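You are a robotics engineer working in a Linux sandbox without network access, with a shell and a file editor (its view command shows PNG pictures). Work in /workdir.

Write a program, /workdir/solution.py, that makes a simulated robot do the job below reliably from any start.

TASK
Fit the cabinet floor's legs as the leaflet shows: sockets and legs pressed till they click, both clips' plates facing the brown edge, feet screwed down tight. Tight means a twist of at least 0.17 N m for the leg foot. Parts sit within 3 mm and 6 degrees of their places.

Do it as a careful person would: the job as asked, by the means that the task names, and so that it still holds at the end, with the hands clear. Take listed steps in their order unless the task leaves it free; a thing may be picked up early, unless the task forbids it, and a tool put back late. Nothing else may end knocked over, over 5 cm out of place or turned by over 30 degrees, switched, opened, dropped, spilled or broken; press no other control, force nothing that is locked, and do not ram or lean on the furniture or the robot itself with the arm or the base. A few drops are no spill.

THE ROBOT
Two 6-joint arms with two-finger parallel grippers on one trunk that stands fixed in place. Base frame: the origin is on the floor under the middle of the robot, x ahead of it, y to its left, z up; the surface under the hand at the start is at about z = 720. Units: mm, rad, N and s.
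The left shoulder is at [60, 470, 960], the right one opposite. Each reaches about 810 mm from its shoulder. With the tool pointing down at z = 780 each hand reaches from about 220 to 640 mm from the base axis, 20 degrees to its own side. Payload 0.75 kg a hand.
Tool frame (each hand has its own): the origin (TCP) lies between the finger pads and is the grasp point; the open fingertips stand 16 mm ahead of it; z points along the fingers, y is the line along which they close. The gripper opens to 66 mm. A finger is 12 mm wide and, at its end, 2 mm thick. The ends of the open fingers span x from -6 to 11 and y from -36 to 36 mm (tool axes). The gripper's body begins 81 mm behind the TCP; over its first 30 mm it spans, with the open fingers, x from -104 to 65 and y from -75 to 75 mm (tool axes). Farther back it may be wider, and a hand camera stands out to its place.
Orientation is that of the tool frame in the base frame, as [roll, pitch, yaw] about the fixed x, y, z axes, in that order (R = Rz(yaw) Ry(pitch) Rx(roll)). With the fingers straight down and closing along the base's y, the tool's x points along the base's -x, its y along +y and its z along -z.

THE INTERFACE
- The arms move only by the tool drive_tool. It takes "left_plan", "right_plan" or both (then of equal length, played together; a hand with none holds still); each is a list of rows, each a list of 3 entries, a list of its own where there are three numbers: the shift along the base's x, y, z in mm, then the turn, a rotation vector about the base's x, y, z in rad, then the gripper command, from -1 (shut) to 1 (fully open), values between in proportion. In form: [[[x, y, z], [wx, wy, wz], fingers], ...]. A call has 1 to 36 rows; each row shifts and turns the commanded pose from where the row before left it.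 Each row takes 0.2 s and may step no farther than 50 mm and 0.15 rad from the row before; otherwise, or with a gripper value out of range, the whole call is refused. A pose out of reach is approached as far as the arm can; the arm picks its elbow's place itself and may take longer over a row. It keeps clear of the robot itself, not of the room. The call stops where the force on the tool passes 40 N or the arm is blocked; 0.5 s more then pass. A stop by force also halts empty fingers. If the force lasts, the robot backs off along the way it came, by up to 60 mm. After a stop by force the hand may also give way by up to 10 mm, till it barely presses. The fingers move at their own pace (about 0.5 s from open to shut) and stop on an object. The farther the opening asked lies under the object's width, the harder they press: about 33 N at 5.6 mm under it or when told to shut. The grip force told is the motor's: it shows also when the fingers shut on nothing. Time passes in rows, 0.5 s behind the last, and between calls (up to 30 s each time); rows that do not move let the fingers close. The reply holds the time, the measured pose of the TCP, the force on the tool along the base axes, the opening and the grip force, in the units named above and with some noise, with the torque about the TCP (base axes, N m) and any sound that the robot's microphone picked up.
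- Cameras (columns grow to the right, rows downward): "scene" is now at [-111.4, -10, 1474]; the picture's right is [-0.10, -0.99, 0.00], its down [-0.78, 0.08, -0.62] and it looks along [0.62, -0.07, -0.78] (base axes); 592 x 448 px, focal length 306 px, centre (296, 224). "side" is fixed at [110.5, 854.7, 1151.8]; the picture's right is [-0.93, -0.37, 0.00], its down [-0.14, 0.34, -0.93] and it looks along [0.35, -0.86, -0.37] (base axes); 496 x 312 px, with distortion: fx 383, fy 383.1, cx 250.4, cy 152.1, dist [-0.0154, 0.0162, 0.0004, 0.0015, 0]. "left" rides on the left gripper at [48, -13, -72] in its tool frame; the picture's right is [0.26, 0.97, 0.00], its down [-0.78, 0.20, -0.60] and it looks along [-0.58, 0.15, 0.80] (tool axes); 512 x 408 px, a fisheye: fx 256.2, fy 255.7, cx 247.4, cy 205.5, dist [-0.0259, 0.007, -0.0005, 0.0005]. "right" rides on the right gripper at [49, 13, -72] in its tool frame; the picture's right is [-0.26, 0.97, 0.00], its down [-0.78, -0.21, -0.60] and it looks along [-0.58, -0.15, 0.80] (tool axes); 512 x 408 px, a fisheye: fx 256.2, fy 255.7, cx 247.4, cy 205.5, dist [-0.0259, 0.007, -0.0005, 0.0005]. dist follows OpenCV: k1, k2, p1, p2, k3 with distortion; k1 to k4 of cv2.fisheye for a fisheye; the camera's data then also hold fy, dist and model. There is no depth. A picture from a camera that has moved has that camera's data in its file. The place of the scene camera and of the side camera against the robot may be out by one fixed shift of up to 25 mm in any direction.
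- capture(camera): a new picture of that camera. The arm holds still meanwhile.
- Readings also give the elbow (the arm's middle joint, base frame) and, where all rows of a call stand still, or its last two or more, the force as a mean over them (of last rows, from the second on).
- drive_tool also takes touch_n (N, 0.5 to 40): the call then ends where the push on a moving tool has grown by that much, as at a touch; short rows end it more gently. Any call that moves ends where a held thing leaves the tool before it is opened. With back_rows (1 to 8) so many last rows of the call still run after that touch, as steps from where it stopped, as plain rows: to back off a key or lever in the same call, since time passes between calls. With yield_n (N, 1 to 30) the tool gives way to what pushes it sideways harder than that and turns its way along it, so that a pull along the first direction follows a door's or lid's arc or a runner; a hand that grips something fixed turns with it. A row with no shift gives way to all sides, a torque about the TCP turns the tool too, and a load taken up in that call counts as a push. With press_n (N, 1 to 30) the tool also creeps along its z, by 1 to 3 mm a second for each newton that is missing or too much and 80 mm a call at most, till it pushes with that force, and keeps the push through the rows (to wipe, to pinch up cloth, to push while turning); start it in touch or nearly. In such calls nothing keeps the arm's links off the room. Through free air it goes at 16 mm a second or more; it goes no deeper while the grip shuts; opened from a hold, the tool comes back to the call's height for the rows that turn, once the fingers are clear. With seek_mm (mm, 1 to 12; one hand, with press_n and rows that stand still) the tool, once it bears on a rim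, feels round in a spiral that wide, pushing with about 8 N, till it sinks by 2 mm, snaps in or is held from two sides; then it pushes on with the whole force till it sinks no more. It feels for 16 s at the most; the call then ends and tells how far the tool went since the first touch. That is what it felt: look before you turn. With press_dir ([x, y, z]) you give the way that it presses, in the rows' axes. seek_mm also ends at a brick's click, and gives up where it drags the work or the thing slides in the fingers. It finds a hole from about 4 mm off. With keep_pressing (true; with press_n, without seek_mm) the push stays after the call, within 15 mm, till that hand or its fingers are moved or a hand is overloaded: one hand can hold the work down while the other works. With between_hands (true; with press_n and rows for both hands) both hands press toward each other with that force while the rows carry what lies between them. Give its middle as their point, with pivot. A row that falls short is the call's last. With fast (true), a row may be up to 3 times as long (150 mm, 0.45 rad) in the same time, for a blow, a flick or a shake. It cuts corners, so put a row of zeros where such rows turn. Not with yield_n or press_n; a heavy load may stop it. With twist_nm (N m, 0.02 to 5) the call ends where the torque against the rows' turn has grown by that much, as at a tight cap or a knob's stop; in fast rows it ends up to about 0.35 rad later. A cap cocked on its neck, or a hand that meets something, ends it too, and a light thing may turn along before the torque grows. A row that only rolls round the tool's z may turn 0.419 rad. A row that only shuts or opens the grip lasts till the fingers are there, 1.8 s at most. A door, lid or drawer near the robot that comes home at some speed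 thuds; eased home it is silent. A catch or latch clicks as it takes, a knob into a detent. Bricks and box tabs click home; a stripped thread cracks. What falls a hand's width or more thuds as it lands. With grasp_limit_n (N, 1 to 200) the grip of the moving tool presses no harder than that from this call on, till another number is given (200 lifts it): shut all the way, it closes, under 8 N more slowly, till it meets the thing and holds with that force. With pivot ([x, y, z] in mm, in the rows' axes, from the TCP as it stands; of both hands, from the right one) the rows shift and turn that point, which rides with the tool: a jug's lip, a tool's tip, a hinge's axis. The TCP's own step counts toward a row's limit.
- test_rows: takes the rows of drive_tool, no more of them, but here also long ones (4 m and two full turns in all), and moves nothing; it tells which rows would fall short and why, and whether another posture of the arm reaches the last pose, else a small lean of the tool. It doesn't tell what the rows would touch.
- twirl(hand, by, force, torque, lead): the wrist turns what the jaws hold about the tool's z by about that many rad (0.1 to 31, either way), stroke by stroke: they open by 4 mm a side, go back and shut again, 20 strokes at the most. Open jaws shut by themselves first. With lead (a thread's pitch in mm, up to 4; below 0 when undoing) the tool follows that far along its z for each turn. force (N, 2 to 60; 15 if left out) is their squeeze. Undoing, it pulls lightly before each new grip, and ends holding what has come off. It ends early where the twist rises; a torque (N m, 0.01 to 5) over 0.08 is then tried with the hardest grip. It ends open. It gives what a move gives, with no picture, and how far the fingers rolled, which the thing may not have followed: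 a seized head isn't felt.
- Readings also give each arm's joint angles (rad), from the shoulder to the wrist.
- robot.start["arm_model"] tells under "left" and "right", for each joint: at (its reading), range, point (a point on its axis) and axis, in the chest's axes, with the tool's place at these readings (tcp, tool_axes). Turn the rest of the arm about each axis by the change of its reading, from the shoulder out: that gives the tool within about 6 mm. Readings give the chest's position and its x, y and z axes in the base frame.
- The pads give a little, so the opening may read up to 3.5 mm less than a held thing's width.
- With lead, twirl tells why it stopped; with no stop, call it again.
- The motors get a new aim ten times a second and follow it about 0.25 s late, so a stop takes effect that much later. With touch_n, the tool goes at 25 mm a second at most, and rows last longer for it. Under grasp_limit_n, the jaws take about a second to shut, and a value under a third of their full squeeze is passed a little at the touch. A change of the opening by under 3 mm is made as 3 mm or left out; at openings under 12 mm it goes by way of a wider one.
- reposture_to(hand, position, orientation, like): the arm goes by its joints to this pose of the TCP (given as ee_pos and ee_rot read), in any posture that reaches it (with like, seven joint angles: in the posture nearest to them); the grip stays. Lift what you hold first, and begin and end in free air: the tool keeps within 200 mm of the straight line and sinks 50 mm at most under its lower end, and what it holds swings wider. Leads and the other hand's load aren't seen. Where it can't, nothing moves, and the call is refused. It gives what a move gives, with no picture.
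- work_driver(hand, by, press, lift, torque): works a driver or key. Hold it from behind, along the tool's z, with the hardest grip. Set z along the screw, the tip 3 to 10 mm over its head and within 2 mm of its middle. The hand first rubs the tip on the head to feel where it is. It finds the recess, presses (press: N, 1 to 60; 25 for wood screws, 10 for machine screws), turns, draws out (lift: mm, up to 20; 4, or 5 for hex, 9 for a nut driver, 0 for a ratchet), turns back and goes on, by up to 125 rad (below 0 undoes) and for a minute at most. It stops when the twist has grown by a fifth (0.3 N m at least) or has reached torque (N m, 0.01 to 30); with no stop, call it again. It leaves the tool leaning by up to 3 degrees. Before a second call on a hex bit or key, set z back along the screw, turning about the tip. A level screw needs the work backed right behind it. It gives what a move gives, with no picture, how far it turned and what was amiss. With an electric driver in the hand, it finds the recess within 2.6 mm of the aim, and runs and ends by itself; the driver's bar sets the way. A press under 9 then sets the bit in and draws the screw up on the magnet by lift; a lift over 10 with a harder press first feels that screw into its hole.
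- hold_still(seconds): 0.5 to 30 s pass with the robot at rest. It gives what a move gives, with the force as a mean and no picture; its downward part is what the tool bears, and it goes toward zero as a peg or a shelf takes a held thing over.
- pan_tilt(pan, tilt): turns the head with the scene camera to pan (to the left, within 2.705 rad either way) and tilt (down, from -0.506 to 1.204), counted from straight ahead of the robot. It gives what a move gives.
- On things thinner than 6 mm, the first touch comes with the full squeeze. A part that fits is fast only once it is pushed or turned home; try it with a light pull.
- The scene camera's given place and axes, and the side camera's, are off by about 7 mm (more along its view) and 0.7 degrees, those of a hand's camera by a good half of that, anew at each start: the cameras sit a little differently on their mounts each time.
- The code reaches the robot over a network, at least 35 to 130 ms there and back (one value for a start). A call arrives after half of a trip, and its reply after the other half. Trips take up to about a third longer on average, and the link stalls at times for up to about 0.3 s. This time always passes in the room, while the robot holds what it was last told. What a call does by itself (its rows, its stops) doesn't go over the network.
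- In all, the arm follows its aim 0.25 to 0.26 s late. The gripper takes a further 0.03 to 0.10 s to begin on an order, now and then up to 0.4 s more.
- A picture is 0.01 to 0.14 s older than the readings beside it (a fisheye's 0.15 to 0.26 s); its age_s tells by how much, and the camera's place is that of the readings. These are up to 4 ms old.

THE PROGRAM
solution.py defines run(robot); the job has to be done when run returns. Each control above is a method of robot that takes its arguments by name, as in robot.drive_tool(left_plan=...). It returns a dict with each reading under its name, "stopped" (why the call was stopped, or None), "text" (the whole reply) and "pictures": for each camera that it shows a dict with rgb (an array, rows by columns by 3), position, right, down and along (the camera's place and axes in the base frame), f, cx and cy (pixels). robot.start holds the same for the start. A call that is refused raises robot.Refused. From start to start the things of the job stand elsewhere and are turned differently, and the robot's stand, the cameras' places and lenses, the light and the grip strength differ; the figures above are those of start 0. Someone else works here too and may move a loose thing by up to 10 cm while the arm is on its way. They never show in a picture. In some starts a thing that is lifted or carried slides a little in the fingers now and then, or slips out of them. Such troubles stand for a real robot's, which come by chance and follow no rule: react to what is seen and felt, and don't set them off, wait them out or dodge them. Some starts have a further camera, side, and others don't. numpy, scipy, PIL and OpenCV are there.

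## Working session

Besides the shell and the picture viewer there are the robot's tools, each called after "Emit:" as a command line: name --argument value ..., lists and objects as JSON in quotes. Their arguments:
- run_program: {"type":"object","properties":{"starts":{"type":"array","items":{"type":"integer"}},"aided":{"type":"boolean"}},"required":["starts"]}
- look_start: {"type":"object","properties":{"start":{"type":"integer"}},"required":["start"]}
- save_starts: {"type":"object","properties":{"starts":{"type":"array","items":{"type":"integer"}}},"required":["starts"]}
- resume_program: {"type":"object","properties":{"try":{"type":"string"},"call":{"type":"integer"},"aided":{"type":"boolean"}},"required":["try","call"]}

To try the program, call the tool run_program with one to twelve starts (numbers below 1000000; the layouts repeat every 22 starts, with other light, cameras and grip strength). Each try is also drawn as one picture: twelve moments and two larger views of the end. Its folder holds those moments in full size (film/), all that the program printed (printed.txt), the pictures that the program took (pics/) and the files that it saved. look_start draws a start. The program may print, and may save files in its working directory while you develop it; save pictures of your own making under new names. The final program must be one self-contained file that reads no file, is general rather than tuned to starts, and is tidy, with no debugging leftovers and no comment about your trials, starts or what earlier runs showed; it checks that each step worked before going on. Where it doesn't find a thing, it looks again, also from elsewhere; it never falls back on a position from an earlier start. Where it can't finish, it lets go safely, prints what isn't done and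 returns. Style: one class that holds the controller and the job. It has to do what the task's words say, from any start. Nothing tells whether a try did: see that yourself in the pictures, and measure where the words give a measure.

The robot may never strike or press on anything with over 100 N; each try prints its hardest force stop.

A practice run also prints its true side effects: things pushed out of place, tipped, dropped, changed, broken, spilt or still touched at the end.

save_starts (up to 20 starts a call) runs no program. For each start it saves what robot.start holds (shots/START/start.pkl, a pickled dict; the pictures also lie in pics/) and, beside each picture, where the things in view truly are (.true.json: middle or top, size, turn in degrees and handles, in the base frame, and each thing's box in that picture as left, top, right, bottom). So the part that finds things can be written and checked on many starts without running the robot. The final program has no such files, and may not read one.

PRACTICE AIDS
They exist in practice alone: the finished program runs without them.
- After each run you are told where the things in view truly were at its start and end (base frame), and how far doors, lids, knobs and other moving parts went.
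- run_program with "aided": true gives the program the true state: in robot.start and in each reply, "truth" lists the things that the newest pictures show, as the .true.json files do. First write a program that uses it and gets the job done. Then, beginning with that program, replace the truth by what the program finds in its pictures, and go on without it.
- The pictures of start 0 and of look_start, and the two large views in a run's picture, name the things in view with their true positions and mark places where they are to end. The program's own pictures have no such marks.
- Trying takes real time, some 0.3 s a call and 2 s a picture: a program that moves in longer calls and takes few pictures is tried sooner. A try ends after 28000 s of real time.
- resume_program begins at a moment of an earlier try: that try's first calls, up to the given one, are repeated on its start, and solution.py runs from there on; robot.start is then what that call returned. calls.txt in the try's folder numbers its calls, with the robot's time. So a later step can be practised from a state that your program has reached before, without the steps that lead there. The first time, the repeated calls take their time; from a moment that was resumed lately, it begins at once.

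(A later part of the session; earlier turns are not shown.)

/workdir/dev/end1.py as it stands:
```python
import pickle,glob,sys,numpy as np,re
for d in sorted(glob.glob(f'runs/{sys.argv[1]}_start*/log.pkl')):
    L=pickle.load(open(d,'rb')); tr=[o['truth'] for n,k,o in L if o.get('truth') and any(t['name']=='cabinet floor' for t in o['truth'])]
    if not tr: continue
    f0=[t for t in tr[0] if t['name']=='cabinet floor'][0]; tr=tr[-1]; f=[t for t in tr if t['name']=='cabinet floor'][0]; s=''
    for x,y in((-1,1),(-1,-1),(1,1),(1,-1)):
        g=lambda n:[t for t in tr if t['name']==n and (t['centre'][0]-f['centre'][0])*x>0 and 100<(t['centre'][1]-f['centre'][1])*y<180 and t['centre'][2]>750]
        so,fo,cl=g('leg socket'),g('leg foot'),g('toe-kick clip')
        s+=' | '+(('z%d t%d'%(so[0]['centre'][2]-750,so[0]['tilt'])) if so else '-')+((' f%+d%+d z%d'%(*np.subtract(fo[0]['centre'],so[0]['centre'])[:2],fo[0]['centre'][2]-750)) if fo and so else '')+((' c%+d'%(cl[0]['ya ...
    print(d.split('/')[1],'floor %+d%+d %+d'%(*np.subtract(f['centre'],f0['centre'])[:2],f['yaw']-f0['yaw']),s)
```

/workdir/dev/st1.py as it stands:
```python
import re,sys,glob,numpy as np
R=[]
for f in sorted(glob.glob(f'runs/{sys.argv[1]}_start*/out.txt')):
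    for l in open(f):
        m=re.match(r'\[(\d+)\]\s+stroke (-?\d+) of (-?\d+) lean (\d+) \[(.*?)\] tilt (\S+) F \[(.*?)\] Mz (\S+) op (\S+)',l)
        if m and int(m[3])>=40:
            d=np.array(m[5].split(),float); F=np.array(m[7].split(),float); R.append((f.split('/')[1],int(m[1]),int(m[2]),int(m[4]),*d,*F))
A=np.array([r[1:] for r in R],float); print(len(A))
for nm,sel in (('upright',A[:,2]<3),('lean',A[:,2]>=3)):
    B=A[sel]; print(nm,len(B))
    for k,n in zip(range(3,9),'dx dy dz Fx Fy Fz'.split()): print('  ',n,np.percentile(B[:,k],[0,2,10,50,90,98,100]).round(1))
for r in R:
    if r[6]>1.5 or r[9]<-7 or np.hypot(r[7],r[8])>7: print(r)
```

Emit:
run_program --starts '[66,67,68,69,70,72,73,77,79,81,84,85]' --aided true

```text
start 66: the program ran to its end; ended at 2283 s after 922 calls; force stops 0; side effects: none; picture: runs/028_start66/film.png
truly, at the start (base frame, mm): toe-kick clip middle [315.0, 182.0, 739.0], turned -64.0 degrees; toe-kick clip middle [267.0, -167.0, 727.0], turned 21.0 degrees; leg socket middle [612.0, 342.0, 749.0], turned 64.0 degrees; cabinet leg middle [340.0, 298.0, 748.0], turned -57.0 degrees; leg foot middle [378.0, 418.0, 735.0], turned -96.0 degrees; leg socket middle [288.0, -300.0, 743.0], turned 0.0 degrees; cabinet leg middle [413.0, -451.0, 748.0], turned 105.0 degrees; leg foot middle [634.0, -378.0, 735.0], turned 40.0 degrees; leg socket middle [472.0, 421.0, 737.0], turned 3.0 degrees; cabinet leg middle [466.0, 287.0, 748.0], turned 14.0 degrees; leg foot middle [590.0, 215.0, 747.0], turned 115.0 degrees; leg socket middle [364.0, -547.0, 737.0], turned -56.0 degrees; cabinet leg middle [508.0, -601.0, 736.0], turned -139.0 degrees; leg foot middle [451.0, -306.0, 747.0], turned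 155.0 degrees; cabinet floor middle [460.0, -60.0, 741.0], turned -90.0 degrees; cabinet legs kit board middle [460.0, -60.0, 734.0], turned -90.0 degrees
truly, at the end (base frame, mm): toe-kick clip middle [384.0, 81.0, 781.0], turned -92.0 degrees; toe-kick clip middle [380.0, -198.0, 781.0], turned -92.0 degrees; leg socket middle [526.0, 80.0, 756.0], turned 89.0 degrees; cabinet leg middle [526.0, 80.0, 793.0], turned 89.0 degrees; leg foot middle [390.0, 81.0, 831.0], turned -140.0 degrees; leg socket middle [386.0, -199.0, 756.0], turned 89.0 degrees; cabinet leg middle [386.0, -199.0, 793.0], turned 104.0 degrees; leg foot middle [386.0, -199.0, 831.0], turned -80.0 degrees; leg socket middle [390.0, 81.0, 756.0], turned -91.0 degrees; cabinet leg middle [390.0, 81.0, 793.0], turned 55.0 degrees; leg foot middle [526.0, 80.0, 831.0], turned -111.0 degrees; leg socket middle [522.0, -200.0, 756.0], turned 89.0 degrees; cabinet leg middle [522.0, -200.0, 793.0], turned -178.0 degrees; leg foot middle [522.0, -200.0, 831.0], turned 50.0 degrees
All parts are fitted.

start 67: the program ran to its end; ended at 2403 s after 980 calls; force stops 0; side effects: none; picture: runs/028_start67/film.png
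truly, at the start (base frame, mm): toe-kick clip middle [334.0, 497.0, 734.0], turned -122.0 degrees; toe-kick clip middle [427.0, -193.0, 739.0], turned 18.0 degrees; leg socket middle [330.0, 320.0, 750.0], turned -32.0 degrees; cabinet leg middle [562.0, 500.0, 743.0], turned 90.0 degrees; leg foot middle [420.0, 494.0, 735.0], turned 129.0 degrees; leg socket middle [465.0, -431.0, 737.0], turned -175.0 degrees; cabinet leg middle [538.0, -447.0, 736.0], turned -15.0 degrees; leg foot middle [341.0, -302.0, 747.0], turned -167.0 degrees; leg socket middle [497.0, 279.0, 749.0], turned 117.0 degrees; cabinet leg middle [308.0, 408.0, 748.0], turned -89.0 degrees; leg foot middle [388.0, 405.0, 747.0], turned 178.0 degrees; leg socket middle [531.0, -285.0, 749.0], turned 168.0 degrees; cabinet leg middle [292.0, -374.0, 746.0], turned -180.0 degrees; leg foot middle [425.0, -267.0, 747.0], turned -101.0 degrees; cabinet floor middle [460.0, 40.0, 741.0], turned -90.0 degrees; cabinet legs kit board middle [460.0, 40.0, 734.0], turned -90.0 degrees
truly, at the end (base frame, mm): toe-kick clip middle [379.0, 181.0, 782.0], turned -90.0 degrees; toe-kick clip middle [381.0, -100.0, 781.0], turned -90.0 degrees; leg socket middle [522.0, 181.0, 757.0], turned -90.0 degrees; cabinet leg middle [386.0, 181.0, 793.0], turned 70.0 degrees; leg foot middle [386.0, 181.0, 831.0], turned 159.0 degrees; leg socket middle [388.0, -100.0, 756.0], turned 90.0 degrees; cabinet leg middle [388.0, -100.0, 793.0], turned -71.0 degrees; leg foot middle [524.0, -99.0, 831.0], turned 132.0 degrees; leg socket middle [386.0, 181.0, 757.0], turned -90.0 degrees; cabinet leg middle [522.0, 181.0, 793.0], turned 104.0 degrees; leg foot middle [522.0, 181.0, 831.0], turned -108.0 degrees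; leg socket middle [524.0, -99.0, 756.0], turned 90.0 degrees; cabinet leg middle [524.0, -99.0, 793.0], turned 149.0 degrees; leg foot middle [388.0, -100.0, 831.0], turned 4.0 degrees
All parts are fitted.

start 68: the program ran to its end; ended at 2230 s after 934 calls; force stops 0; side effects: none; picture: runs/028_start68/film.png
truly, at the start (base frame, mm): toe-kick clip middle [377.0, 473.0, 727.0], turned -44.0 degrees; toe-kick clip middle [692.0, -287.0, 734.0], turned -11.0 degrees; leg socket middle [496.0, 244.0, 749.0], turned 116.0 degrees; cabinet leg middle [501.0, 315.0, 748.0], turned 38.0 degrees; leg foot middle [353.0, 324.0, 747.0], turned -175.0 degrees; leg socket middle [365.0, -250.0, 749.0], turned 164.0 degrees; cabinet leg middle [465.0, -243.0, 748.0], turned 112.0 degrees; leg foot middle [349.0, -468.0, 735.0], turned -173.0 degrees; leg socket middle [377.0, 240.0, 749.0], turned 98.0 degrees; cabinet leg middle [647.0, 244.0, 748.0], turned -105.0 degrees; leg foot middle [576.0, 452.0, 737.0], turned -158.0 degrees; leg socket middle [580.0, -262.0, 751.0], turned 149.0 degrees; cabinet leg middle [618.0, -499.0, 736.0], turned 7.0 degrees; leg foot middle [645.0, -412.0, 747.0], turned 130.0 degrees; cabinet floor middle [510.0, -10.0, 741.0], turned -90.0 degrees; cabinet legs kit board middle [510.0, -10.0, 734.0], turned -90.0 degrees
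truly, at the end (base frame, mm): toe-kick clip middle [431.0, -150.0, 781.0], turned -90.0 degrees; toe-kick clip middle [430.0, 131.0, 782.0], turned -92.0 degrees; leg socket middle [438.0, 130.0, 757.0], turned -90.0 degrees; cabinet leg middle [438.0, -150.0, 793.0], turned 164.0 degrees; leg foot middle [574.0, 130.0, 831.0], turned -124.0 degrees; leg socket middle [438.0, -150.0, 756.0], turned 90.0 degrees; cabinet leg middle [574.0, -151.0, 793.0], turned 165.0 degrees; leg foot middle [574.0, -151.0, 831.0], turned -78.0 degrees; leg socket middle [574.0, 130.0, 757.0], turned -90.0 degrees; cabinet leg middle [438.0, 131.0, 793.0], turned 169.0 degrees; leg foot middle [437.0, 131.0, 831.0], turned -90.0 degrees; leg socket middle [574.0, -151.0, 756.0], turned 90.0 degrees; cabinet leg middle [574.0, 130.0, 793.0], turned -154.0 degrees; leg foot middle [438.0, -150.0, 831.0], turned -48.0 degrees
All parts are fitted.

start 69: the program ran to its end; ended at 2363 s after 952 calls; force stops 0; side effects: none; picture: runs/028_start69/film.png
truly, at the start (base frame, mm): toe-kick clip middle [503.0, 531.0, 727.0], turned -47.0 degrees; toe-kick clip middle [456.0, -260.0, 739.0], turned 1.0 degrees; leg socket middle [480.0, 296.0, 749.0], turned 28.0 degrees; cabinet leg middle [326.0, 111.0, 736.0], turned 105.0 degrees; leg foot middle [588.0, 541.0, 735.0], turned 78.0 degrees; leg socket middle [373.0, -273.0, 749.0], turned 1.0 degrees; cabinet leg middle [387.0, -428.0, 742.0], turned -90.0 degrees; leg foot middle [332.0, -199.0, 737.0], turned 159.0 degrees; leg socket middle [704.0, 398.0, 737.0], turned 50.0 degrees; cabinet leg middle [380.0, 380.0, 748.0], turned -94.0 degrees; leg foot middle [381.0, 509.0, 735.0], turned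 -86.0 degrees; leg socket middle [595.0, -215.0, 751.0], turned -90.0 degrees; cabinet leg middle [650.0, -396.0, 748.0], turned -1.0 degrees; leg foot middle [657.0, -285.0, 747.0], turned -4.0 degrees; cabinet floor middle [510.0, 40.0, 741.0], turned -90.0 degrees; cabinet legs kit board middle [510.0, 40.0, 734.0], turned -90.0 degrees
truly, at the end (base frame, mm): toe-kick clip middle [435.0, 182.0, 781.0], turned -88.0 degrees; toe-kick clip middle [443.0, -99.0, 781.0], turned -89.0 degrees; leg socket middle [577.0, 185.0, 756.0], turned 92.0 degrees; cabinet leg middle [577.0, 185.0, 793.0], turned -161.0 degrees; leg foot middle [577.0, 185.0, 831.0], turned -93.0 degrees; leg socket middle [449.0, -99.0, 756.0], turned -88.0 degrees; cabinet leg middle [585.0, -95.0, 793.0], turned -172.0 degrees; leg foot middle [449.0, -99.0, 831.0], turned -93.0 degrees; leg socket middle [441.0, 181.0, 756.0], turned 92.0 degrees; cabinet leg middle [449.0, -99.0, 793.0], turned -28.0 degrees; leg foot middle [441.0, 181.0, 831.0], turned 141.0 degrees; leg socket middle [585.0, -95.0, 756.0], turned -88.0 degrees; cabinet leg middle [441.0, 181.0, 793.0], turned -118.0 degrees; leg foot middle [585.0, -95.0, 831.0], turned -165.0 degrees
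Setback: the leg slipped out of the fingers.
All parts are fitted.

start 70: the program ran to its end; ended at 2403 s after 974 calls; force stops 0; side effects: none; picture: runs/028_start70/film.png
truly, at the start (base frame, mm): toe-kick clip middle [636.0, 295.0, 736.0], turned 70.0 degrees; toe-kick clip middle [498.0, -261.0, 739.0], turned 44.0 degrees; leg socket middle [424.0, 337.0, 749.0], turned 172.0 degrees; cabinet leg middle [613.0, 427.0, 748.0], turned -1.0 degrees; leg foot middle [547.0, 496.0, 735.0], turned 133.0 degrees; leg socket middle [422.0, -385.0, 749.0], turned -179.0 degrees; cabinet leg middle [307.0, -392.0, 748.0], turned -173.0 degrees; leg foot middle [612.0, -425.0, 735.0], turned 146.0 degrees; leg socket middle [545.0, 295.0, 751.0], turned -90.0 degrees; cabinet leg middle [576.0, 364.0, 748.0], turned 117.0 degrees; leg foot middle [302.0, 479.0, 747.0], turned -62.0 degrees; leg socket middle [643.0, -230.0, 741.0], turned -36.0 degrees; cabinet leg middle [389.0, -277.0, 748.0], turned 78.0 degrees; leg foot middle [526.0, -398.0, 747.0], turned 39.0 degrees; cabinet floor middle [460.0, 40.0, 741.0], turned -90.0 degrees; cabinet legs kit board middle [460.0, 40.0, 734.0], turned -90.0 degrees
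truly, at the end (base frame, mm): toe-kick clip middle [384.0, 180.0, 781.0], turned -90.0 degrees; toe-kick clip middle [386.0, -101.0, 781.0], turned -90.0 degrees; leg socket middle [390.0, 180.0, 756.0], turned 91.0 degrees; cabinet leg middle [390.0, 180.0, 793.0], turned -149.0 degrees; leg foot middle [390.0, 180.0, 831.0], turned -107.0 degrees; leg socket middle [529.0, -99.0, 756.0], turned -89.0 degrees; cabinet leg middle [529.0, -99.0, 793.0], turned 179.0 degrees; leg foot middle [393.0, -100.0, 831.0], turned -76.0 degrees; leg socket middle [526.0, 181.0, 756.0], turned 91.0 degrees; cabinet leg middle [526.0, 181.0, 793.0], turned -138.0 degrees; leg foot middle [526.0, 181.0, 831.0], turned -2.0 degrees; leg socket middle [393.0, -100.0, 756.0], turned -89.0 degrees; cabinet leg middle [393.0, -100.0, 793.0], turned -74.0 degrees; leg foot middle [529.0, -99.0, 831.0], turned 25.0 degrees
All parts are fitted.

start 72: the program ran to its end; ended at 2564 s after 1065 calls; force stops 0; side effects: none; picture: runs/028_start72/film.png
truly, at the start (base frame, mm): toe-kick clip middle [468.0, 286.0, 739.0], turned 176.0 degrees; toe-kick clip middle [344.0, -63.0, 735.0], turned -149.0 degrees; leg socket middle [325.0, 363.0, 737.0], turned 99.0 degrees; cabinet leg middle [480.0, 441.0, 748.0], turned -143.0 degrees; leg foot middle [372.0, 468.0, 747.0], turned -159.0 degrees; leg socket middle [431.0, -315.0, 749.0], turned -59.0 degrees; cabinet leg middle [328.0, -366.0, 742.0], turned 180.0 degrees; leg foot middle [508.0, -222.0, 747.0], turned 130.0 degrees; leg socket middle [583.0, 381.0, 749.0], turned 101.0 degrees; cabinet leg middle [662.0, 503.0, 743.0], turned 90.0 degrees; leg foot middle [513.0, 525.0, 735.0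], turned 90.0 degrees; leg socket middle [394.0, -444.0, 737.0], turned -163.0 degrees; cabinet leg middle [457.0, -464.0, 736.0], turned 80.0 degrees; leg foot middle [616.0, -440.0, 735.0], turned -78.0 degrees; cabinet floor middle [510.0, 40.0, 741.0], turned -90.0 degrees; cabinet legs kit board middle [510.0, 40.0, 734.0], turned -90.0 degrees
truly, at the end (base frame, mm): toe-kick clip middle [433.0, -98.0, 781.0], turned -91.0 degrees; toe-kick clip middle [435.0, 183.0, 782.0], turned -91.0 degrees; leg socket middle [441.0, 183.0, 757.0], turned -90.0 degrees; cabinet leg middle [440.0, -98.0, 793.0], turned 159.0 degrees; leg foot middle [441.0, 183.0, 831.0], turned -126.0 degrees; leg socket middle [576.0, -98.0, 756.0], turned -90.0 degrees; cabinet leg middle [441.0, 183.0, 793.0], turned -165.0 degrees; leg foot middle [440.0, -98.0, 831.0], turned -94.0 degrees; leg socket middle [577.0, 182.0, 757.0], turned 90.0 degrees; cabinet leg middle [577.0, 182.0, 793.0], turned 87.0 degrees; leg foot middle [577.0, 182.0, 831.0], turned -52.0 degrees; leg socket middle [440.0, -98.0, 756.0], turned -90.0 degrees; cabinet leg middle [576.0, -98.0, 793.0], turned 63.0 degrees; leg foot middle [576.0, -98.0, 831.0], turned 178.0 degrees
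All parts are fitted.

start 73: the program ran to its end; ended at 3786 s after 1700 calls; force stops 0; side effects: none; picture: runs/028_start73/film.png
truly, at the start (base frame, mm): toe-kick clip middle [557.0, 500.0, 727.0], turned -91.0 degrees; toe-kick clip middle [597.0, -436.0, 727.0], turned 33.0 degrees; leg socket middle [422.0, 405.0, 749.0], turned 143.0 degrees; cabinet leg middle [605.0, 414.0, 748.0], turned -9.0 degrees; leg foot middle [354.0, 529.0, 735.0], turned 114.0 degrees; leg socket middle [297.0, -417.0, 738.0], turned -159.0 degrees; cabinet leg middle [306.0, -220.0, 748.0], turned 161.0 degrees; leg foot middle [464.0, -433.0, 735.0], turned -150.0 degrees; leg socket middle [527.0, 348.0, 749.0], turned -119.0 degrees; cabinet leg middle [309.0, 220.0, 748.0], turned -115.0 degrees; leg foot middle [335.0, 394.0, 747.0], turned -70.0 degrees; leg socket middle [523.0, -255.0, 749.0], turned -45.0 degrees; cabinet leg middle [615.0, -328.0, 748.0], turned 55.0 degrees; leg foot middle [639.0, -222.0, 737.0], turned -73.0 degrees; cabinet floor middle [460.0, 40.0, 741.0], turned -90.0 degrees; cabinet legs kit board middle [460.0, 40.0, 734.0], turned -90.0 degrees
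truly, at the end (base frame, mm): toe-kick clip middle [385.0, 171.0, 781.0], turned -70.0 degrees; toe-kick clip middle [383.0, -108.0, 781.0], turned -90.0 degrees; leg socket middle [389.0, -108.0, 756.0], turned -91.0 degrees; cabinet leg middle [528.0, 172.0, 793.0], turned -150.0 degrees; leg foot middle [528.0, 172.0, 831.0], turned 159.0 degrees; leg socket middle [525.0, -109.0, 756.0], turned -91.0 degrees; cabinet leg middle [525.0, -109.0, 793.0], turned 178.0 degrees; leg foot middle [525.0, -109.0, 831.0], turned -60.0 degrees; leg socket middle [528.0, 171.0, 757.0], turned -91.0 degrees; cabinet leg middle [389.0, -108.0, 793.0], turned -91.0 degrees; leg foot middle [389.0, -108.0, 831.0], turned 173.0 degrees; leg socket middle [392.0, 173.0, 756.0], turned -91.0 degrees; cabinet leg middle [392.0, 173.0, 793.0], turned -150.0 degrees; leg foot middle [639.0, -222.0, 737.0], turned -73.0 degrees; cabinet legs leaflet middle [735.0, 38.0, 853.0], turned -92.0 degrees; cabinet floor middle [454.0, 32.0, 741.0], turned -91.0 degrees
Traceback (most recent call last):
  File "solution.py", line 2033, in run
    try: main(r,J)
         ~~~~^^^^^
  File "solution.py", line 2037, in main
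    J.run()
    ~~~~~^^
  File "solution.py", line 1890, in run
    if self.set_up() and all(self.fit_all(kind) for kind in KINDS):
                         ~~~^^^^^^^^^^^^^^^^^^^^^^^^^^^^^^^^^^^^^^
  File "solution.py", line 1890, in <genexpr>
    if self.set_up() and all(self.fit_all(kind) for kind in KINDS):
                             ~~~~~~~~~~~~^^^^^^
  File "solution.py", line 1883, in fit_all
    if all([self.persist(place, self.advance) for place in self.places if place.kind is kind]):
            ~~~~~~~~~~~~^^^^^^^^^^^^^^^^^^^^^
  File "solution.py", line 1859, in persist
    if place.done or not step(place):
                         ~~~~^^^^^^^
  File "solution.py", line 1977, in advance
    try: return LegFitter.advance(s,pl)
                ~~~~~~~~~~~~~~~~~^^^^^^
  File "solution.py", line 1824, in advance
    self.search([kind])
    ~~~~~~~~~~~^^^^^^^^
  File "solution.py", line 1990, in search
    def search(s,*a,**k): say('  search'); LegFitter.search(s,*a,**k); say('  searched short',s.shortfall())
                                           ~~~~~~~~~~~~~~~~^^^^^^^^^^
  File "solution.py", line 1256, in search
    self.look_at(target, 280, heading + np.array([0, 15, -15, 30, -30, 50, -50]) * DEG)
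    ~~~~~~~~~~~~^^^^^^^^^^^^^^^^^^^^^^^^^^^^^^^^^^^^^^^^^^^^^^^^^^^^^^^^^^^^^^^^^^^^^^^
  File "solution.py", line 1218, in look_at
    return self.take_stock(arm)
           ~~~~~~~~~~~~~~~^^^^^
  File "solution.py", line 1984, in take_stock
    old=[(p,p.T,p.kind) for p in s.loose]; v=LegFitter.take_stock(s,arm)
                                             ~~~~~~~~~~~~~~~~~~~~^^^^^^^
  File "solution.py", line 1173, in take_stock
    view = self.look(arm)
  File "solution.py", line 1967, in look
    v=LegFitter.look(s,arm); f=sys._getframe(1); names=[]
  File "solution.py", line 1044, in look
    view = make_view(self.robot.capture(camera=arm.name)['pictures'][arm.name])
                     ~~~~~~~~~~~~~~~~~~^^^^^^^^^^^^^^^^^
  File "solution.py", line 1912, in f
    if len(LOG)>1700: raise Exception('call cap')
                      ^^^^^^^^^^^^^^^^^^^^^^^^^^^
Exception: call cap

start 77: the program ran to its end; ended at 2267 s after 959 calls; force stops 0; side effects: none; picture: runs/028_start77/film.png
truly, at the start (base frame, mm): toe-kick clip middle [477.0, 173.0, 739.0], turned 12.0 degrees; toe-kick clip middle [375.0, -538.0, 727.0], turned -6.0 degrees; leg socket middle [301.0, -64.0, 749.0], turned -89.0 degrees; cabinet leg middle [462.0, 284.0, 748.0], turned -13.0 degrees; leg foot middle [280.0, 286.0, 737.0], turned -94.0 degrees; leg socket middle [433.0, -304.0, 749.0], turned -152.0 degrees; cabinet leg middle [310.0, -531.0, 736.0], turned 10.0 degrees; leg foot middle [657.0, -469.0, 737.0], turned -1.0 degrees; leg socket middle [545.0, 195.0, 751.0], turned -90.0 degrees; cabinet leg middle [303.0, 441.0, 736.0], turned 116.0 degrees; leg foot middle [619.0, 312.0, 747.0], turned -89.0 degrees; leg socket middle [521.0, -410.0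, 749.0], turned 15.0 degrees; cabinet leg middle [325.0, -402.0, 748.0], turned -56.0 degrees; leg foot middle [640.0, -394.0, 735.0], turned -131.0 degrees; cabinet floor middle [460.0, -60.0, 741.0], turned -90.0 degrees; cabinet legs kit board middle [460.0, -60.0, 734.0], turned -90.0 degrees
truly, at the end (base frame, mm): toe-kick clip middle [381.0, 79.0, 782.0], turned -91.0 degrees; toe-kick clip middle [377.0, -202.0, 781.0], turned -92.0 degrees; leg socket middle [384.0, -202.0, 756.0], turned -91.0 degrees; cabinet leg middle [524.0, 77.0, 793.0], turned -178.0 degrees; leg foot middle [388.0, 79.0, 831.0], turned -176.0 degrees; leg socket middle [520.0, -204.0, 756.0], turned 89.0 degrees; cabinet leg middle [384.0, -202.0, 793.0], turned 133.0 degrees; leg foot middle [384.0, -202.0, 831.0], turned 125.0 degrees; leg socket middle [524.0, 77.0, 756.0], turned -91.0 degrees; cabinet leg middle [388.0, 79.0, 793.0], turned -91.0 degrees; leg foot middle [524.0, 77.0, 831.0], turned 14.0 degrees; leg socket middle [388.0, 79.0, 757.0], turned -91.0 degrees; cabinet leg middle [520.0, -204.0, 793.0], turned 130.0 degrees; leg foot middle [520.0, -204.0, 831.0], turned -36.0 degrees
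All parts are fitted.

start 79: the program ran to its end; ended at 2232 s after 891 calls; force stops 0; side effects: none; picture: runs/028_start79/film.png
truly, at the start (base frame, mm): toe-kick clip middle [282.0, 250.0, 734.0], turned 76.0 degrees; toe-kick clip middle [640.0, -183.0, 734.0], turned 19.0 degrees; leg socket middle [640.0, 367.0, 738.0], turned 61.0 degrees; cabinet leg middle [595.0, 439.0, 748.0], turned 76.0 degrees; leg foot middle [280.0, 382.0, 737.0], turned -109.0 degrees; leg socket middle [298.0, -324.0, 743.0], turned 24.0 degrees; cabinet leg middle [600.0, -389.0, 736.0], turned -152.0 degrees; leg foot middle [428.0, -271.0, 747.0], turned 57.0 degrees; leg socket middle [448.0, 431.0, 749.0], turned -100.0 degrees; cabinet leg middle [398.0, 574.0, 736.0], turned 46.0 degrees; leg foot middle [610.0, 568.0, 735.0], turned -93.0 degrees; leg socket middle [297.0, -226.0, 743.0], turned -16.0 degrees; cabinet leg middle [442.0, -170.0, 748.0], turned -91.0 degrees; leg foot middle [570.0, -207.0, 747.0], turned 70.0 degrees; cabinet floor middle [460.0, 90.0, 741.0], turned -90.0 degrees; cabinet legs kit board middle [460.0, 90.0, 734.0], turned -90.0 degrees
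truly, at the end (base frame, mm): toe-kick clip middle [385.0, -49.0, 781.0], turned -91.0 degrees; toe-kick clip middle [384.0, 232.0, 781.0], turned -88.0 degrees; leg socket middle [391.0, 232.0, 756.0], turned 90.0 degrees; cabinet leg middle [391.0, 232.0, 793.0], turned -134.0 degrees; leg foot middle [391.0, 232.0, 831.0], turned -49.0 degrees; leg socket middle [392.0, -49.0, 756.0], turned -90.0 degrees; cabinet leg middle [392.0, -49.0, 793.0], turned -75.0 degrees; leg foot middle [392.0, -49.0, 831.0], turned 61.0 degrees; leg socket middle [527.0, 232.0, 756.0], turned 90.0 degrees; cabinet leg middle [527.0, 232.0, 793.0], turned -160.0 degrees; leg foot middle [527.0, 232.0, 831.0], turned 14.0 degrees; leg socket middle [528.0, -48.0, 756.0], turned -90.0 degrees; cabinet leg middle [528.0, -48.0, 793.0], turned 180.0 degrees; leg foot middle [528.0, -48.0, 831.0], turned -59.0 degrees
All parts are fitted.

start 81: the program ran to its end; ended at 2077 s after 875 calls; force stops 0; side effects: none; picture: runs/028_start81/film.png
truly, at the start (base frame, mm): toe-kick clip middle [568.0, 371.0, 739.0], turned -177.0 degrees; toe-kick clip middle [388.0, -285.0, 739.0], turned -119.0 degrees; leg socket middle [305.0, 339.0, 749.0], turned 71.0 degrees; cabinet leg middle [619.0, 452.0, 748.0], turned -16.0 degrees; leg foot middle [299.0, 503.0, 735.0], turned 78.0 degrees; leg socket middle [375.0, -215.0, 751.0], turned -90.0 degrees; cabinet leg middle [608.0, -224.0, 748.0], turned -2.0 degrees; leg foot middle [592.0, -450.0, 735.0], turned 36.0 degrees; leg socket middle [545.0, 295.0, 751.0], turned -90.0 degrees; cabinet leg middle [581.0, 513.0, 736.0], turned -17.0 degrees; leg foot middle [409.0, 492.0, 735.0], turned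 58.0 degrees; leg socket middle [510.0, -323.0, 749.0], turned -56.0 degrees; cabinet leg middle [389.0, -479.0, 736.0], turned 122.0 degrees; leg foot middle [497.0, -440.0, 735.0], turned -9.0 degrees; cabinet floor middle [460.0, 40.0, 741.0], turned -90.0 degrees; cabinet legs kit board middle [460.0, 40.0, 734.0], turned -90.0 degrees
truly, at the end (base frame, mm): toe-kick clip middle [387.0, 188.0, 781.0], turned -90.0 degrees; toe-kick clip middle [384.0, -93.0, 781.0], turned -92.0 degrees; leg socket middle [394.0, 187.0, 756.0], turned 89.0 degrees; cabinet leg middle [390.0, -93.0, 793.0], turned 167.0 degrees; leg foot middle [530.0, 186.0, 831.0], turned -28.0 degrees; leg socket middle [390.0, -93.0, 756.0], turned 89.0 degrees; cabinet leg middle [530.0, 186.0, 793.0], turned 113.0 degrees; leg foot middle [526.0, -95.0, 831.0], turned -178.0 degrees; leg socket middle [530.0, 186.0, 756.0], turned -91.0 degrees; cabinet leg middle [394.0, 187.0, 793.0], turned -141.0 degrees; leg foot middle [394.0, 187.0, 831.0], turned -149.0 degrees; leg socket middle [526.0, -95.0, 756.0], turned -91.0 degrees; cabinet leg middle [526.0, -95.0, 793.0], turned 13.0 degrees; leg foot middle [390.0, -93.0, 831.0], turned -23.0 degrees
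Setback: the leg slipped out of the fingers.
All parts are fitted.

start 84: the program ran to its end; ended at 2429 s after 985 calls; force stops 0; side effects: none; picture: runs/028_start84/film.png
truly, at the start (base frame, mm): toe-kick clip middle [642.0, 323.0, 739.0], turned -21.0 degrees; toe-kick clip middle [337.0, -432.0, 735.0], turned 158.0 degrees; leg socket middle [338.0, 263.0, 742.0], turned -26.0 degrees; cabinet leg middle [459.0, 312.0, 748.0], turned 95.0 degrees; leg foot middle [473.0, 419.0, 747.0], turned 151.0 degrees; leg socket middle [466.0, -373.0, 749.0], turned -10.0 degrees; cabinet leg middle [399.0, -351.0, 748.0], turned -178.0 degrees; leg foot middle [543.0, -498.0, 735.0], turned -65.0 degrees; leg socket middle [357.0, 430.0, 739.0], turned 22.0 degrees; cabinet leg middle [585.0, 300.0, 748.0], turned -60.0 degrees; leg foot middle [657.0, 407.0, 747.0], turned -2.0 degrees; leg socket middle [671.0, -437.0, 743.0], turned 160.0 degrees; cabinet leg middle [318.0, -275.0, 739.0], turned 179.0 degrees; leg foot middle [425.0, -498.0, 735.0], turned 75.0 degrees; cabinet floor middle [510.0, -10.0, 741.0], turned -90.0 degrees; cabinet legs kit board middle [510.0, -10.0, 734.0], turned -90.0 degrees
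truly, at the end (base frame, mm): toe-kick clip middle [435.0, 129.0, 782.0], turned -89.0 degrees; toe-kick clip middle [435.0, -151.0, 781.0], turned -90.0 degrees; leg socket middle [441.0, 129.0, 757.0], turned -90.0 degrees; cabinet leg middle [443.0, -151.0, 793.0], turned -89.0 degrees; leg foot middle [441.0, 129.0, 831.0], turned -163.0 degrees; leg socket middle [579.0, -151.0, 756.0], turned 90.0 degrees; cabinet leg middle [579.0, -151.0, 793.0], turned -125.0 degrees; leg foot middle [579.0, -151.0, 831.0], turned 83.0 degrees; leg socket middle [577.0, 129.0, 756.0], turned -90.0 degrees; cabinet leg middle [441.0, 129.0, 793.0], turned 165.0 degrees; leg foot middle [577.0, 129.0, 831.0], turned 148.0 degrees; leg socket middle [443.0, -151.0, 756.0], turned -90.0 degrees; cabinet leg middle [577.0, 129.0, 793.0], turned -138.0 degrees; leg foot middle [443.0, -151.0, 831.0], turned 167.0 degrees
Setback: the foot slipped out of the fingers.
All parts are fitted.

start 85: the program ran to its end; ended at 2459 s after 1023 calls; force stops 0; side effects: none; picture: runs/028_start85/film.png
truly, at the start (base frame, mm): toe-kick clip middle [336.0, 367.0, 735.0], turned 124.0 degrees; toe-kick clip middle [663.0, -238.0, 739.0], turned 47.0 degrees; leg socket middle [681.0, 434.0, 742.0], turned -49.0 degrees; cabinet leg middle [397.0, 449.0, 748.0], turned -68.0 degrees; leg foot middle [515.0, 562.0, 735.0], turned 118.0 degrees; leg socket middle [339.0, 59.0, 738.0], turned -80.0 degrees; cabinet leg middle [618.0, -399.0, 736.0], turned 16.0 degrees; leg foot middle [362.0, -346.0, 747.0], turned -40.0 degrees; leg socket middle [474.0, 396.0, 749.0], turned 85.0 degrees; cabinet leg middle [378.0, 552.0, 743.0], turned 90.0 degrees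; leg foot middle [605.0, 551.0, 735.0], turned -91.0 degrees; leg socket middle [547.0, -152.0, 750.0], turned 171.0 degrees; cabinet leg middle [453.0, -396.0, 736.0], turned -139.0 degrees; leg foot middle [430.0, -239.0, 747.0], turned 126.0 degrees; cabinet floor middle [510.0, 90.0, 741.0], turned -90.0 degrees; cabinet legs kit board middle [510.0, 90.0, 734.0], turned -90.0 degrees
truly, at the end (base frame, mm): toe-kick clip middle [424.0, -57.0, 781.0], turned -90.0 degrees; toe-kick clip middle [424.0, 223.0, 781.0], turned -90.0 degrees; leg socket middle [430.0, 223.0, 756.0], turned -90.0 degrees; cabinet leg middle [431.0, -58.0, 793.0], turned 164.0 degrees; leg foot middle [566.0, 223.0, 831.0], turned -106.0 degrees; leg socket middle [567.0, -57.0, 756.0], turned -90.0 degrees; cabinet leg middle [430.0, 223.0, 793.0], turned 84.0 degrees; leg foot middle [431.0, -58.0, 831.0], turned -82.0 degrees; leg socket middle [566.0, 223.0, 756.0], turned 90.0 degrees; cabinet leg middle [566.0, 223.0, 793.0], turned 120.0 degrees; leg foot middle [430.0, 223.0, 831.0], turned -16.0 degrees; leg socket middle [431.0, -58.0, 756.0], turned -90.0 degrees; cabinet leg middle [567.0, -57.0, 793.0], turned -165.0 degrees; leg foot middle [567.0, -57.0, 831.0], turned -98.0 degrees
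Setback: the socket slipped out of the fingers.
All parts are fitted.
```

```bash
cd /workdir; python3 dev/end1.py 028; python3 dev/st1.py 028 | head -16; grep -h "SETBACK\|!!" runs/028_start*/out.txt | cut -c1-160 | head -40; awk '/== foot 3/{f=1} f' runs/028_start73/out.txt | grep -v "floor 0\.\|stroke\|foot height\|home" | cut -c1-220 | head -70
```

```text
028_start66 floor -9+0 -1  | z6 t0 f+0+0 z81 c-1 | z6 t0 f+0+0 z81 c-1 | z6 t0 f+0+0 z81 | z6 t0 f+0+0 z81
028_start67 floor -10+1 +0  | z7 t0 f+0+0 z81 c+0 | z6 t0 f+0+0 z81 c+0 | z7 t0 f+0+0 z81 | z6 t0 f+0+0 z81
028_start68 floor -9+0 +0  | z7 t1 f-1+1 z81 c-2 | z6 t0 f+0+0 z81 c+0 | z7 t0 f+0+0 z81 | z6 t0 f+0+0 z81
028_start69 floor -2+3 +2  | z6 t0 f+0+0 z81 c+0 | z6 t0 f+0+0 z81 c-1 | z6 t0 f+0+0 z81 | z6 t0 f+0+0 z81
028_start70 floor -5+0 +1  | z6 t0 f+0+0 z81 c-1 | z6 t0 f+0+0 z81 c-1 | z6 t0 f+0+0 z81 | z6 t0 f+0+0 z81
028_start72 floor -6+2 +0  | z7 t0 f+0+0 z81 c-1 | z6 t0 f+0+0 z81 c-1 | z7 t0 f+0+0 z81 | z6 t0 f+0+0 z81
028_start73 floor -6-8 -1  | z6 t0 c+21 | z6 t0 f+0+0 z81 c+1 | z7 t0 f+0+1 z81 | z6 t0 f+0+0 z81
028_start77 floor -11-3 -1  | z7 t0 f+0+0 z81 c+0 | z6 t0 f+0+0 z81 c-1 | z6 t0 f+0+0 z81 | z6 t0 f+0+0 z81
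028_start79 floor -5+1 +0  | z6 t0 f+0+0 z81 c+2 | z6 t0 f+0+0 z81 c-1 | z6 t0 f+0+0 z81 | z6 t0 f+0+0 z81
028_start81 floor -5+6 -1  | z6 t0 f+0+0 z81 c+1 | z6 t0 f+0+0 z81 c-1 | z6 t0 f+0+0 z81 | z6 t0 f+0+0 z81
028_start84 floor -5-1 +0  | z7 t0 f+0+0 z81 c+1 | z6 t0 f+0+0 z81 c+0 | z6 t0 f+0+0 z81 | z6 t0 f+0+0 z81
028_start85 floor -16-7 +0  | z6 t0 f+0+0 z81 c+0 | z6 t0 f+0+0 z81 c+0 | z6 t0 f+0+0 z81 | z6 t0 f+0+0 z81
453
upright 273
   dx [-4.9 -2.4 -1.3 -0.1  0.7  1.4  2.2]
   dy [-2.1 -1.8 -0.9  0.   1.   1.7  2.2]
   dz [-3.2 -2.4 -2.1 -1.6  0.   0.2  0.3]
   Fx [-6.9 -5.  -3.3 -0.2  3.5  5.2  6.8]
   Fy [-6.3 -4.6 -2.8 -0.3  2.3  3.7  6.8]
   Fz [-5.  -3.2  2.1  9.8 16.5 18.1 20.2]
lean 180
   dx [-1.8 -1.6 -1.  -0.1  0.6  0.9  2. ]
   dy [-2.7 -1.7 -1.1  0.   0.8  1.4  1.5]
   dz [-2.7 -2.5 -2.2 -0.8  0.1  0.4  0.5]
   Fx [-7.7 -6.6 -4.4 -2.  -0.1  1.9  3.5]
   Fy [-6.6 -5.1 -3.7 -1.9  2.1  3.8  4.7]
   Fz [-4.8 -4.2 -2.4 13.8 15.8 16.8 18. ]
('028_start69', 510, 111, 45, np.float64(0.39), np.float64(-0.44), np.float64(-2.33), np.float64(-6.5), np.float64(-6.6), np.float64(18.0))
[238] SETBACK the leg slipped out of the fingers
[334]   !! left stopped in row 3 (left hand): it sank and bears again, or is held from two sides; the commanded pose is now the measured one None [-1.8  0.3  2.
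[93]   !! right stopped in row 3 (right hand): it sank and bears again, or is held from two sides; the commanded pose is now the measured one snap [-4.1 -2.1  5
[212]   !! right stopped in row 3 (right hand): it sank and bears again, or is held from two sides; the commanded pose is now the measured one None [-1.3 -0.6  
[242]   !! left stopped in row 3 (left hand): it sank and bears again, or is held from two sides; the commanded pose is now the measured one None [ 0.1 -0.5  2.
[293] SETBACK the leg slipped out of the fingers
[443] SETBACK the foot slipped out of the fingers
[95]   !! right stopped in row 3 (right hand): it sank and bears again, or is held from two sides; the commanded pose is now the measured one None [-1.   0.1  1
[186] SETBACK the socket slipped out of the fingers
[248]   !! right stopped in row 3 (right hand): it sank and bears again, or is held from two sides; the commanded pose is now the measured one None [-0.4 -0.5  
[832] == foot 3  real 2179 
[832]   search
[844]   stock +foot(-207 333 -13 t52 h149 q0.3 k0.0)
[844]   examine foot(-207 333 -13 t52 h149 q0.3 k0.0) 0
[846]   stock -foot(-207 333 -13 t52 h149 q0.3 k0.0)
[846]   -> foot(-207 333 -13 t52 h149 q0.3 k0.0)
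[907]   searched short 1
[907]   next 0.6s right cost 0.1 foot(9 -463 -15 t7 h1 q1.9 k0.0) lean 20 op 66 -> goal [  68. -140.   81.] tilt 0 tool head 29 lean 20
[916]   pick True score 0.74 [-0.03  0.49  1.83  1.54  7.1  -0.2 ] 47.9
[916] == foot 3  real 2329 held
[916]   insert head 29 lean 20 strain 0.0
[919]   hold 0.74 [-0.17 -0.27  6.82  0.12 -2.53 -0.04]
[921]   hold 0.79 [-0.09 -0.05  0.18  0.05 -0.29 -0.01]
[925]   sink 7 [-0.91 -0.14 -3.76] F [-0.8 -1.   3.9]
[925]   inserted 3.8
[925] == foot 3  real 2360 held
[1014]   press_down
[1023] == foot 1  real 3035 
[1023]   search
[1091]   searched short 1
[1091]   next 11.3s left cost 0.0 foot(-135 361 -5 t2 h2 q2.1 k0.0) lean 10 op 66 -> goal [-65. -40.  15.] tilt 0 tool head -60 lean 10
[1099]   pick True score 0.83 [ 0.1  -1.51  1.34  0.96 -2.66  0.02] 47.9
[1099] == foot 1  real 3188 held
[1099]   put left cost 0.0 held lean 10 op 0 -> goal [-65. -40.  15.] tilt 0 tool head -60 lean 10
[1101]   hold 0.77 [ 0.05  0.19 -0.05  0.71 -0.94 -0.11]
[1107] == foot 1  real 3216 
[1107]   search
[1146]   stock -foot(-65 -39 15 t0 h76 q2.3 k0.0)
[1148]   stock +foot(-64 -37 13 t9 h-132 q1.9 k0.0)
[1182]   searched short 1
[1182]   next 1.1s right cost 0.0 foot(-64 -39 13 t2 h-1 q2.1 k0.0) lean 10 op 66 -> goal [ -68. -140.   81.] tilt 0 tool head 28 lean 10
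[1191]   pick True score 0.83 [-1.32  0.56  0.98 -2.27  0.75  0.03] 48.4
[1191] == foot 1  real 3357 held
[1191]   insert head 28 lean 10 strain 0.0
[1194]   hold 0.76 [-1.23 -0.32 -0.23  0.58 -2.21 -0.08]
[1196]   hold 0.82 [ 0.07  0.06 -0.15  0.09  0.2  -0.01]
[1204]   sink 7 [-0.45  0.54 -3.13] F [ 1.1 -0.2  1.5]
[1204]   inserted 3.1
[1204] == foot 1  real 3393 held
[1296]   press_down
[1309] == foot 2  real 3966 
[1309]   search
[1316]   stock +foot(-207 327 -5 t85 h154 q0.1 k0.0)
[1316]   examine foot(-207 327 -5 t85 h154 q0.1 k0.0) 0
[1318]   stock -foot(-207 327 -5 t85 h154 q0.1 k0.0)
[1318]   -> foot(-207 327 -5 t85 h154 q0.1 k0.0)
[1379]   searched short 1
[1379]   next 0.3s left cost 0.0 foot(-118 500 -16 t5 h0 q2.1 k0.0) lean 10 op 66 -> goal [ 68. 140.  81.] tilt 0 tool head 13 lean 10
[1388]   pick True score 0.84 [ 0.76 -2.34  0.08 -0.04 -5.99 -0.05] 48.4
[1388] == foot 2  real 4084 held
[1388]   insert head 13 lean 10 strain 0.0
[1391]   hold 0.76 [-0.08  0.33 -1.06 -0.58 -1.06  0.09]
[1398]   sink 7 [ 0.23  0.11 -2.83] F [-1.1 -0.2  6.8]
[1398]   inserted 2.8
[1398] == foot 2  real 4121 held
[1479]   press_down
[1492] == foot 0  real 4682 
[1492]   search
[1498]   stock +foot(-206 327 -13 t51 h149 q0.1 k0.0)
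[1498]   examine foot(-206 327 -13 t51 h149 q0.1 k0.0) 0
[1500]   stock -foot(-206 327 -13 t51 h149 q0.1 k0.0)
[1500]   -> foot(-206 327 -13 t51 h149 q0.1 k0.0)
[1561]   searched short 1
[1561]   next 0.0s None
[1561] == foot 0  real 4791 
[1561]   search
[1568]   stock +foot(-205 333 -5 t85 h152 q0.1 k0.0)
[1568]   examine foot(-205 333 -5 t85 h152 q0.1 k0.0) 0
[1570]   stock -foot(-205 333 -5 t85 h152 q0.1 k0.0)
[1570]   -> foot(-205 333 -5 t85 h152 q0.1 k0.0)
```

```bash
cd /workdir; head -30 runs/028_start73/out.txt | cut -c1-700; grep -n "foot(1[5-9][0-9] -2" runs/028_start73/out.txt | cut -c1-200 | head; cat dev/r2.py; grep -l "639" shots/*/pics/000_scene.true.json | head -3
```

```text
[33]   search
[67]   examine foot(-163 -456 -17 t173 h180 q0.8 k0.0) 0
[69]   -> socket(-167 -458 -12 t5 h0 q1.5 k0.0)
[105]   searched short 1
[105] setup True [464.91  39.46 749.87] foot(-131 356 -1 t6 h0 q2.1 k0.0) leg(-156 181 -3 t92 h-114 q1.9 k1.6) socket(63 309 -6 t0 h-0 q1.9 k0.0) socket(-42 367 -1 t0 h-0 q2.1 k0.0) foot(-111 491 -15 t2 h-1 q2.1 k0.0) leg(141 376 -6 t91 h160 q1.9 k2.6) clip(98 461 -24 t1 h0 q2.4 k0.0) leg(-160 -258 1 t93 h-55 q1.8 k1.2) socket(-166 -458 -14 t4 h0 q1.5 k0.0) clip(131 -468 -24 t2 h123 q2.4 k0.0) foot(2 -472 -16 t2 h0 q1.8 k0.0) leg(150 -365 -1 t87 h76 q1.9 k0.0) foot(54 -296 7 t6 h0 q1.2 k0.0)
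[105] == socket 3  real 263 
[105]   search
[175]   searched short 1
[175]   next 0.4s right cost 1.3 socket(-166 -458 -14 t4 h0 q1.5 k0.0) lean 20 op 60 -> goal [  68. -140.    7.] tilt 0 tool head 75 lean 20
[181]   pick True score 0.82 [ 0.07  0.01  1.93  0.99 -0.15 -0.05] 40.3
[181] == socket 3  real 430 held
[182]   hold 0.84 [-0.71 -0.09 -0.25 -0.02 -0.27  0.01]
[187]   pegs spin -71.1 doubt 2.9 merit 8.8 rival 5.6 score 0.64 True [ 1.6 -1.   0.3]
[191]   pegs spin -1.1 doubt 1.4 merit 9.2 rival -1.8 score 0.79 True [ 0.2 -0.1  1.5]
[191]   insert head -33 lean 20 strain 0.8
[194]   hold 0.71 [ 0.01 -0.01 -0.07 -0.25 -0.36  0.09]
[194]   floor 0.93 41 [ 0.4   0.66 -0.43] [-0.01  0.    0.13] 
[196]   home 2 [ 0.05  0.5  -0.22] 0.3 el 42
[197]   sink 7 [-0.13  0.94 -1.11] F [-3.1 -1.9  7.7]
[198]   sink 3 [ 0.93  1.48 -1.61] F [-3.  -2.3  5.3]
[199]   sink 3 [ 0.99  1.45 -2.01] F [-3.9 -3.3  8. ]
[200]   seek [ 3.2   3.62 -8.18] F [4.  4.2 8.1]  [1.8, 1.7, -6.3]
[201]   hold 0.77 [ 0.05  0.03  0.03 -0.04  0.39  0.01]
[201]   inserted 8.2
[202]   push 6 [3.03 3.54 2.06] F [ 1.2  1.  13.7] 
[203]   push 11 [3.32 3.01 1.26] F [ 4.5  3.5 16.2] snap
[204]   push 0 [3.14 3.16 1.26] F [2.  1.7 5.3] 
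[207]   floor 0.93 156 [ 2.    2.6  -0.21] [-0.13  0.03  0.47] MOVED
[207]   inspect 0.83 True [-0.16  0.14  0.25  0.31  0.    0.  ]
[207] == socket 1  real 557 
PARTS='abc'
exec(open('/workdir/dev/lib.py').read())
run=sys.argv[1]; ids=[int(a) for a in sys.argv[2].split(',')]
half=int(sys.argv[3]) if len(sys.argv)>3 else 0
V,F=views_of(run); K={k.name:k for k in KINDS}; ims=[]
for v in V:
    if v.i not in ids: continue
    fits=[]; t=''
    for n,T in v.notes:
        if n in K: f=fit_pose([v],K[n],T,[1e-3]*3+[1e-5]*3,(2,)); fits.append(f); t+=' %s %.2f'%(n,f.score) if f.count else ''
        elif n=='floor': fits.append(fit_pose([v],floor_shape(),T,[1e-3]*3+[1e-5]*3,(2,)))
    v.rgb=255*(v.rgb/255)**.7
    if half:
        c=project(v,min((T for n,T in v.notes if n in K),key=lambda T:norm(T[:3,3]-v.tool[:3,3]))[:3,3]).astype(int); sc=max(1,round(210/half))
        ims.append(label(draw(v,fits,(c[0]-half,c[1]-half,c[0]+half,c[1]+half),sc),'%d %s%s'%(v.i,v.tag.split('/')[0],t[:30])))
    else: ims.append(label(draw(v,fits,None,1),'%d %s%s'%(v.i,v.tag.split('/')[0],t[:40])))
sheet(ims,3)
shots/7/pics/000_scene.true.json
```

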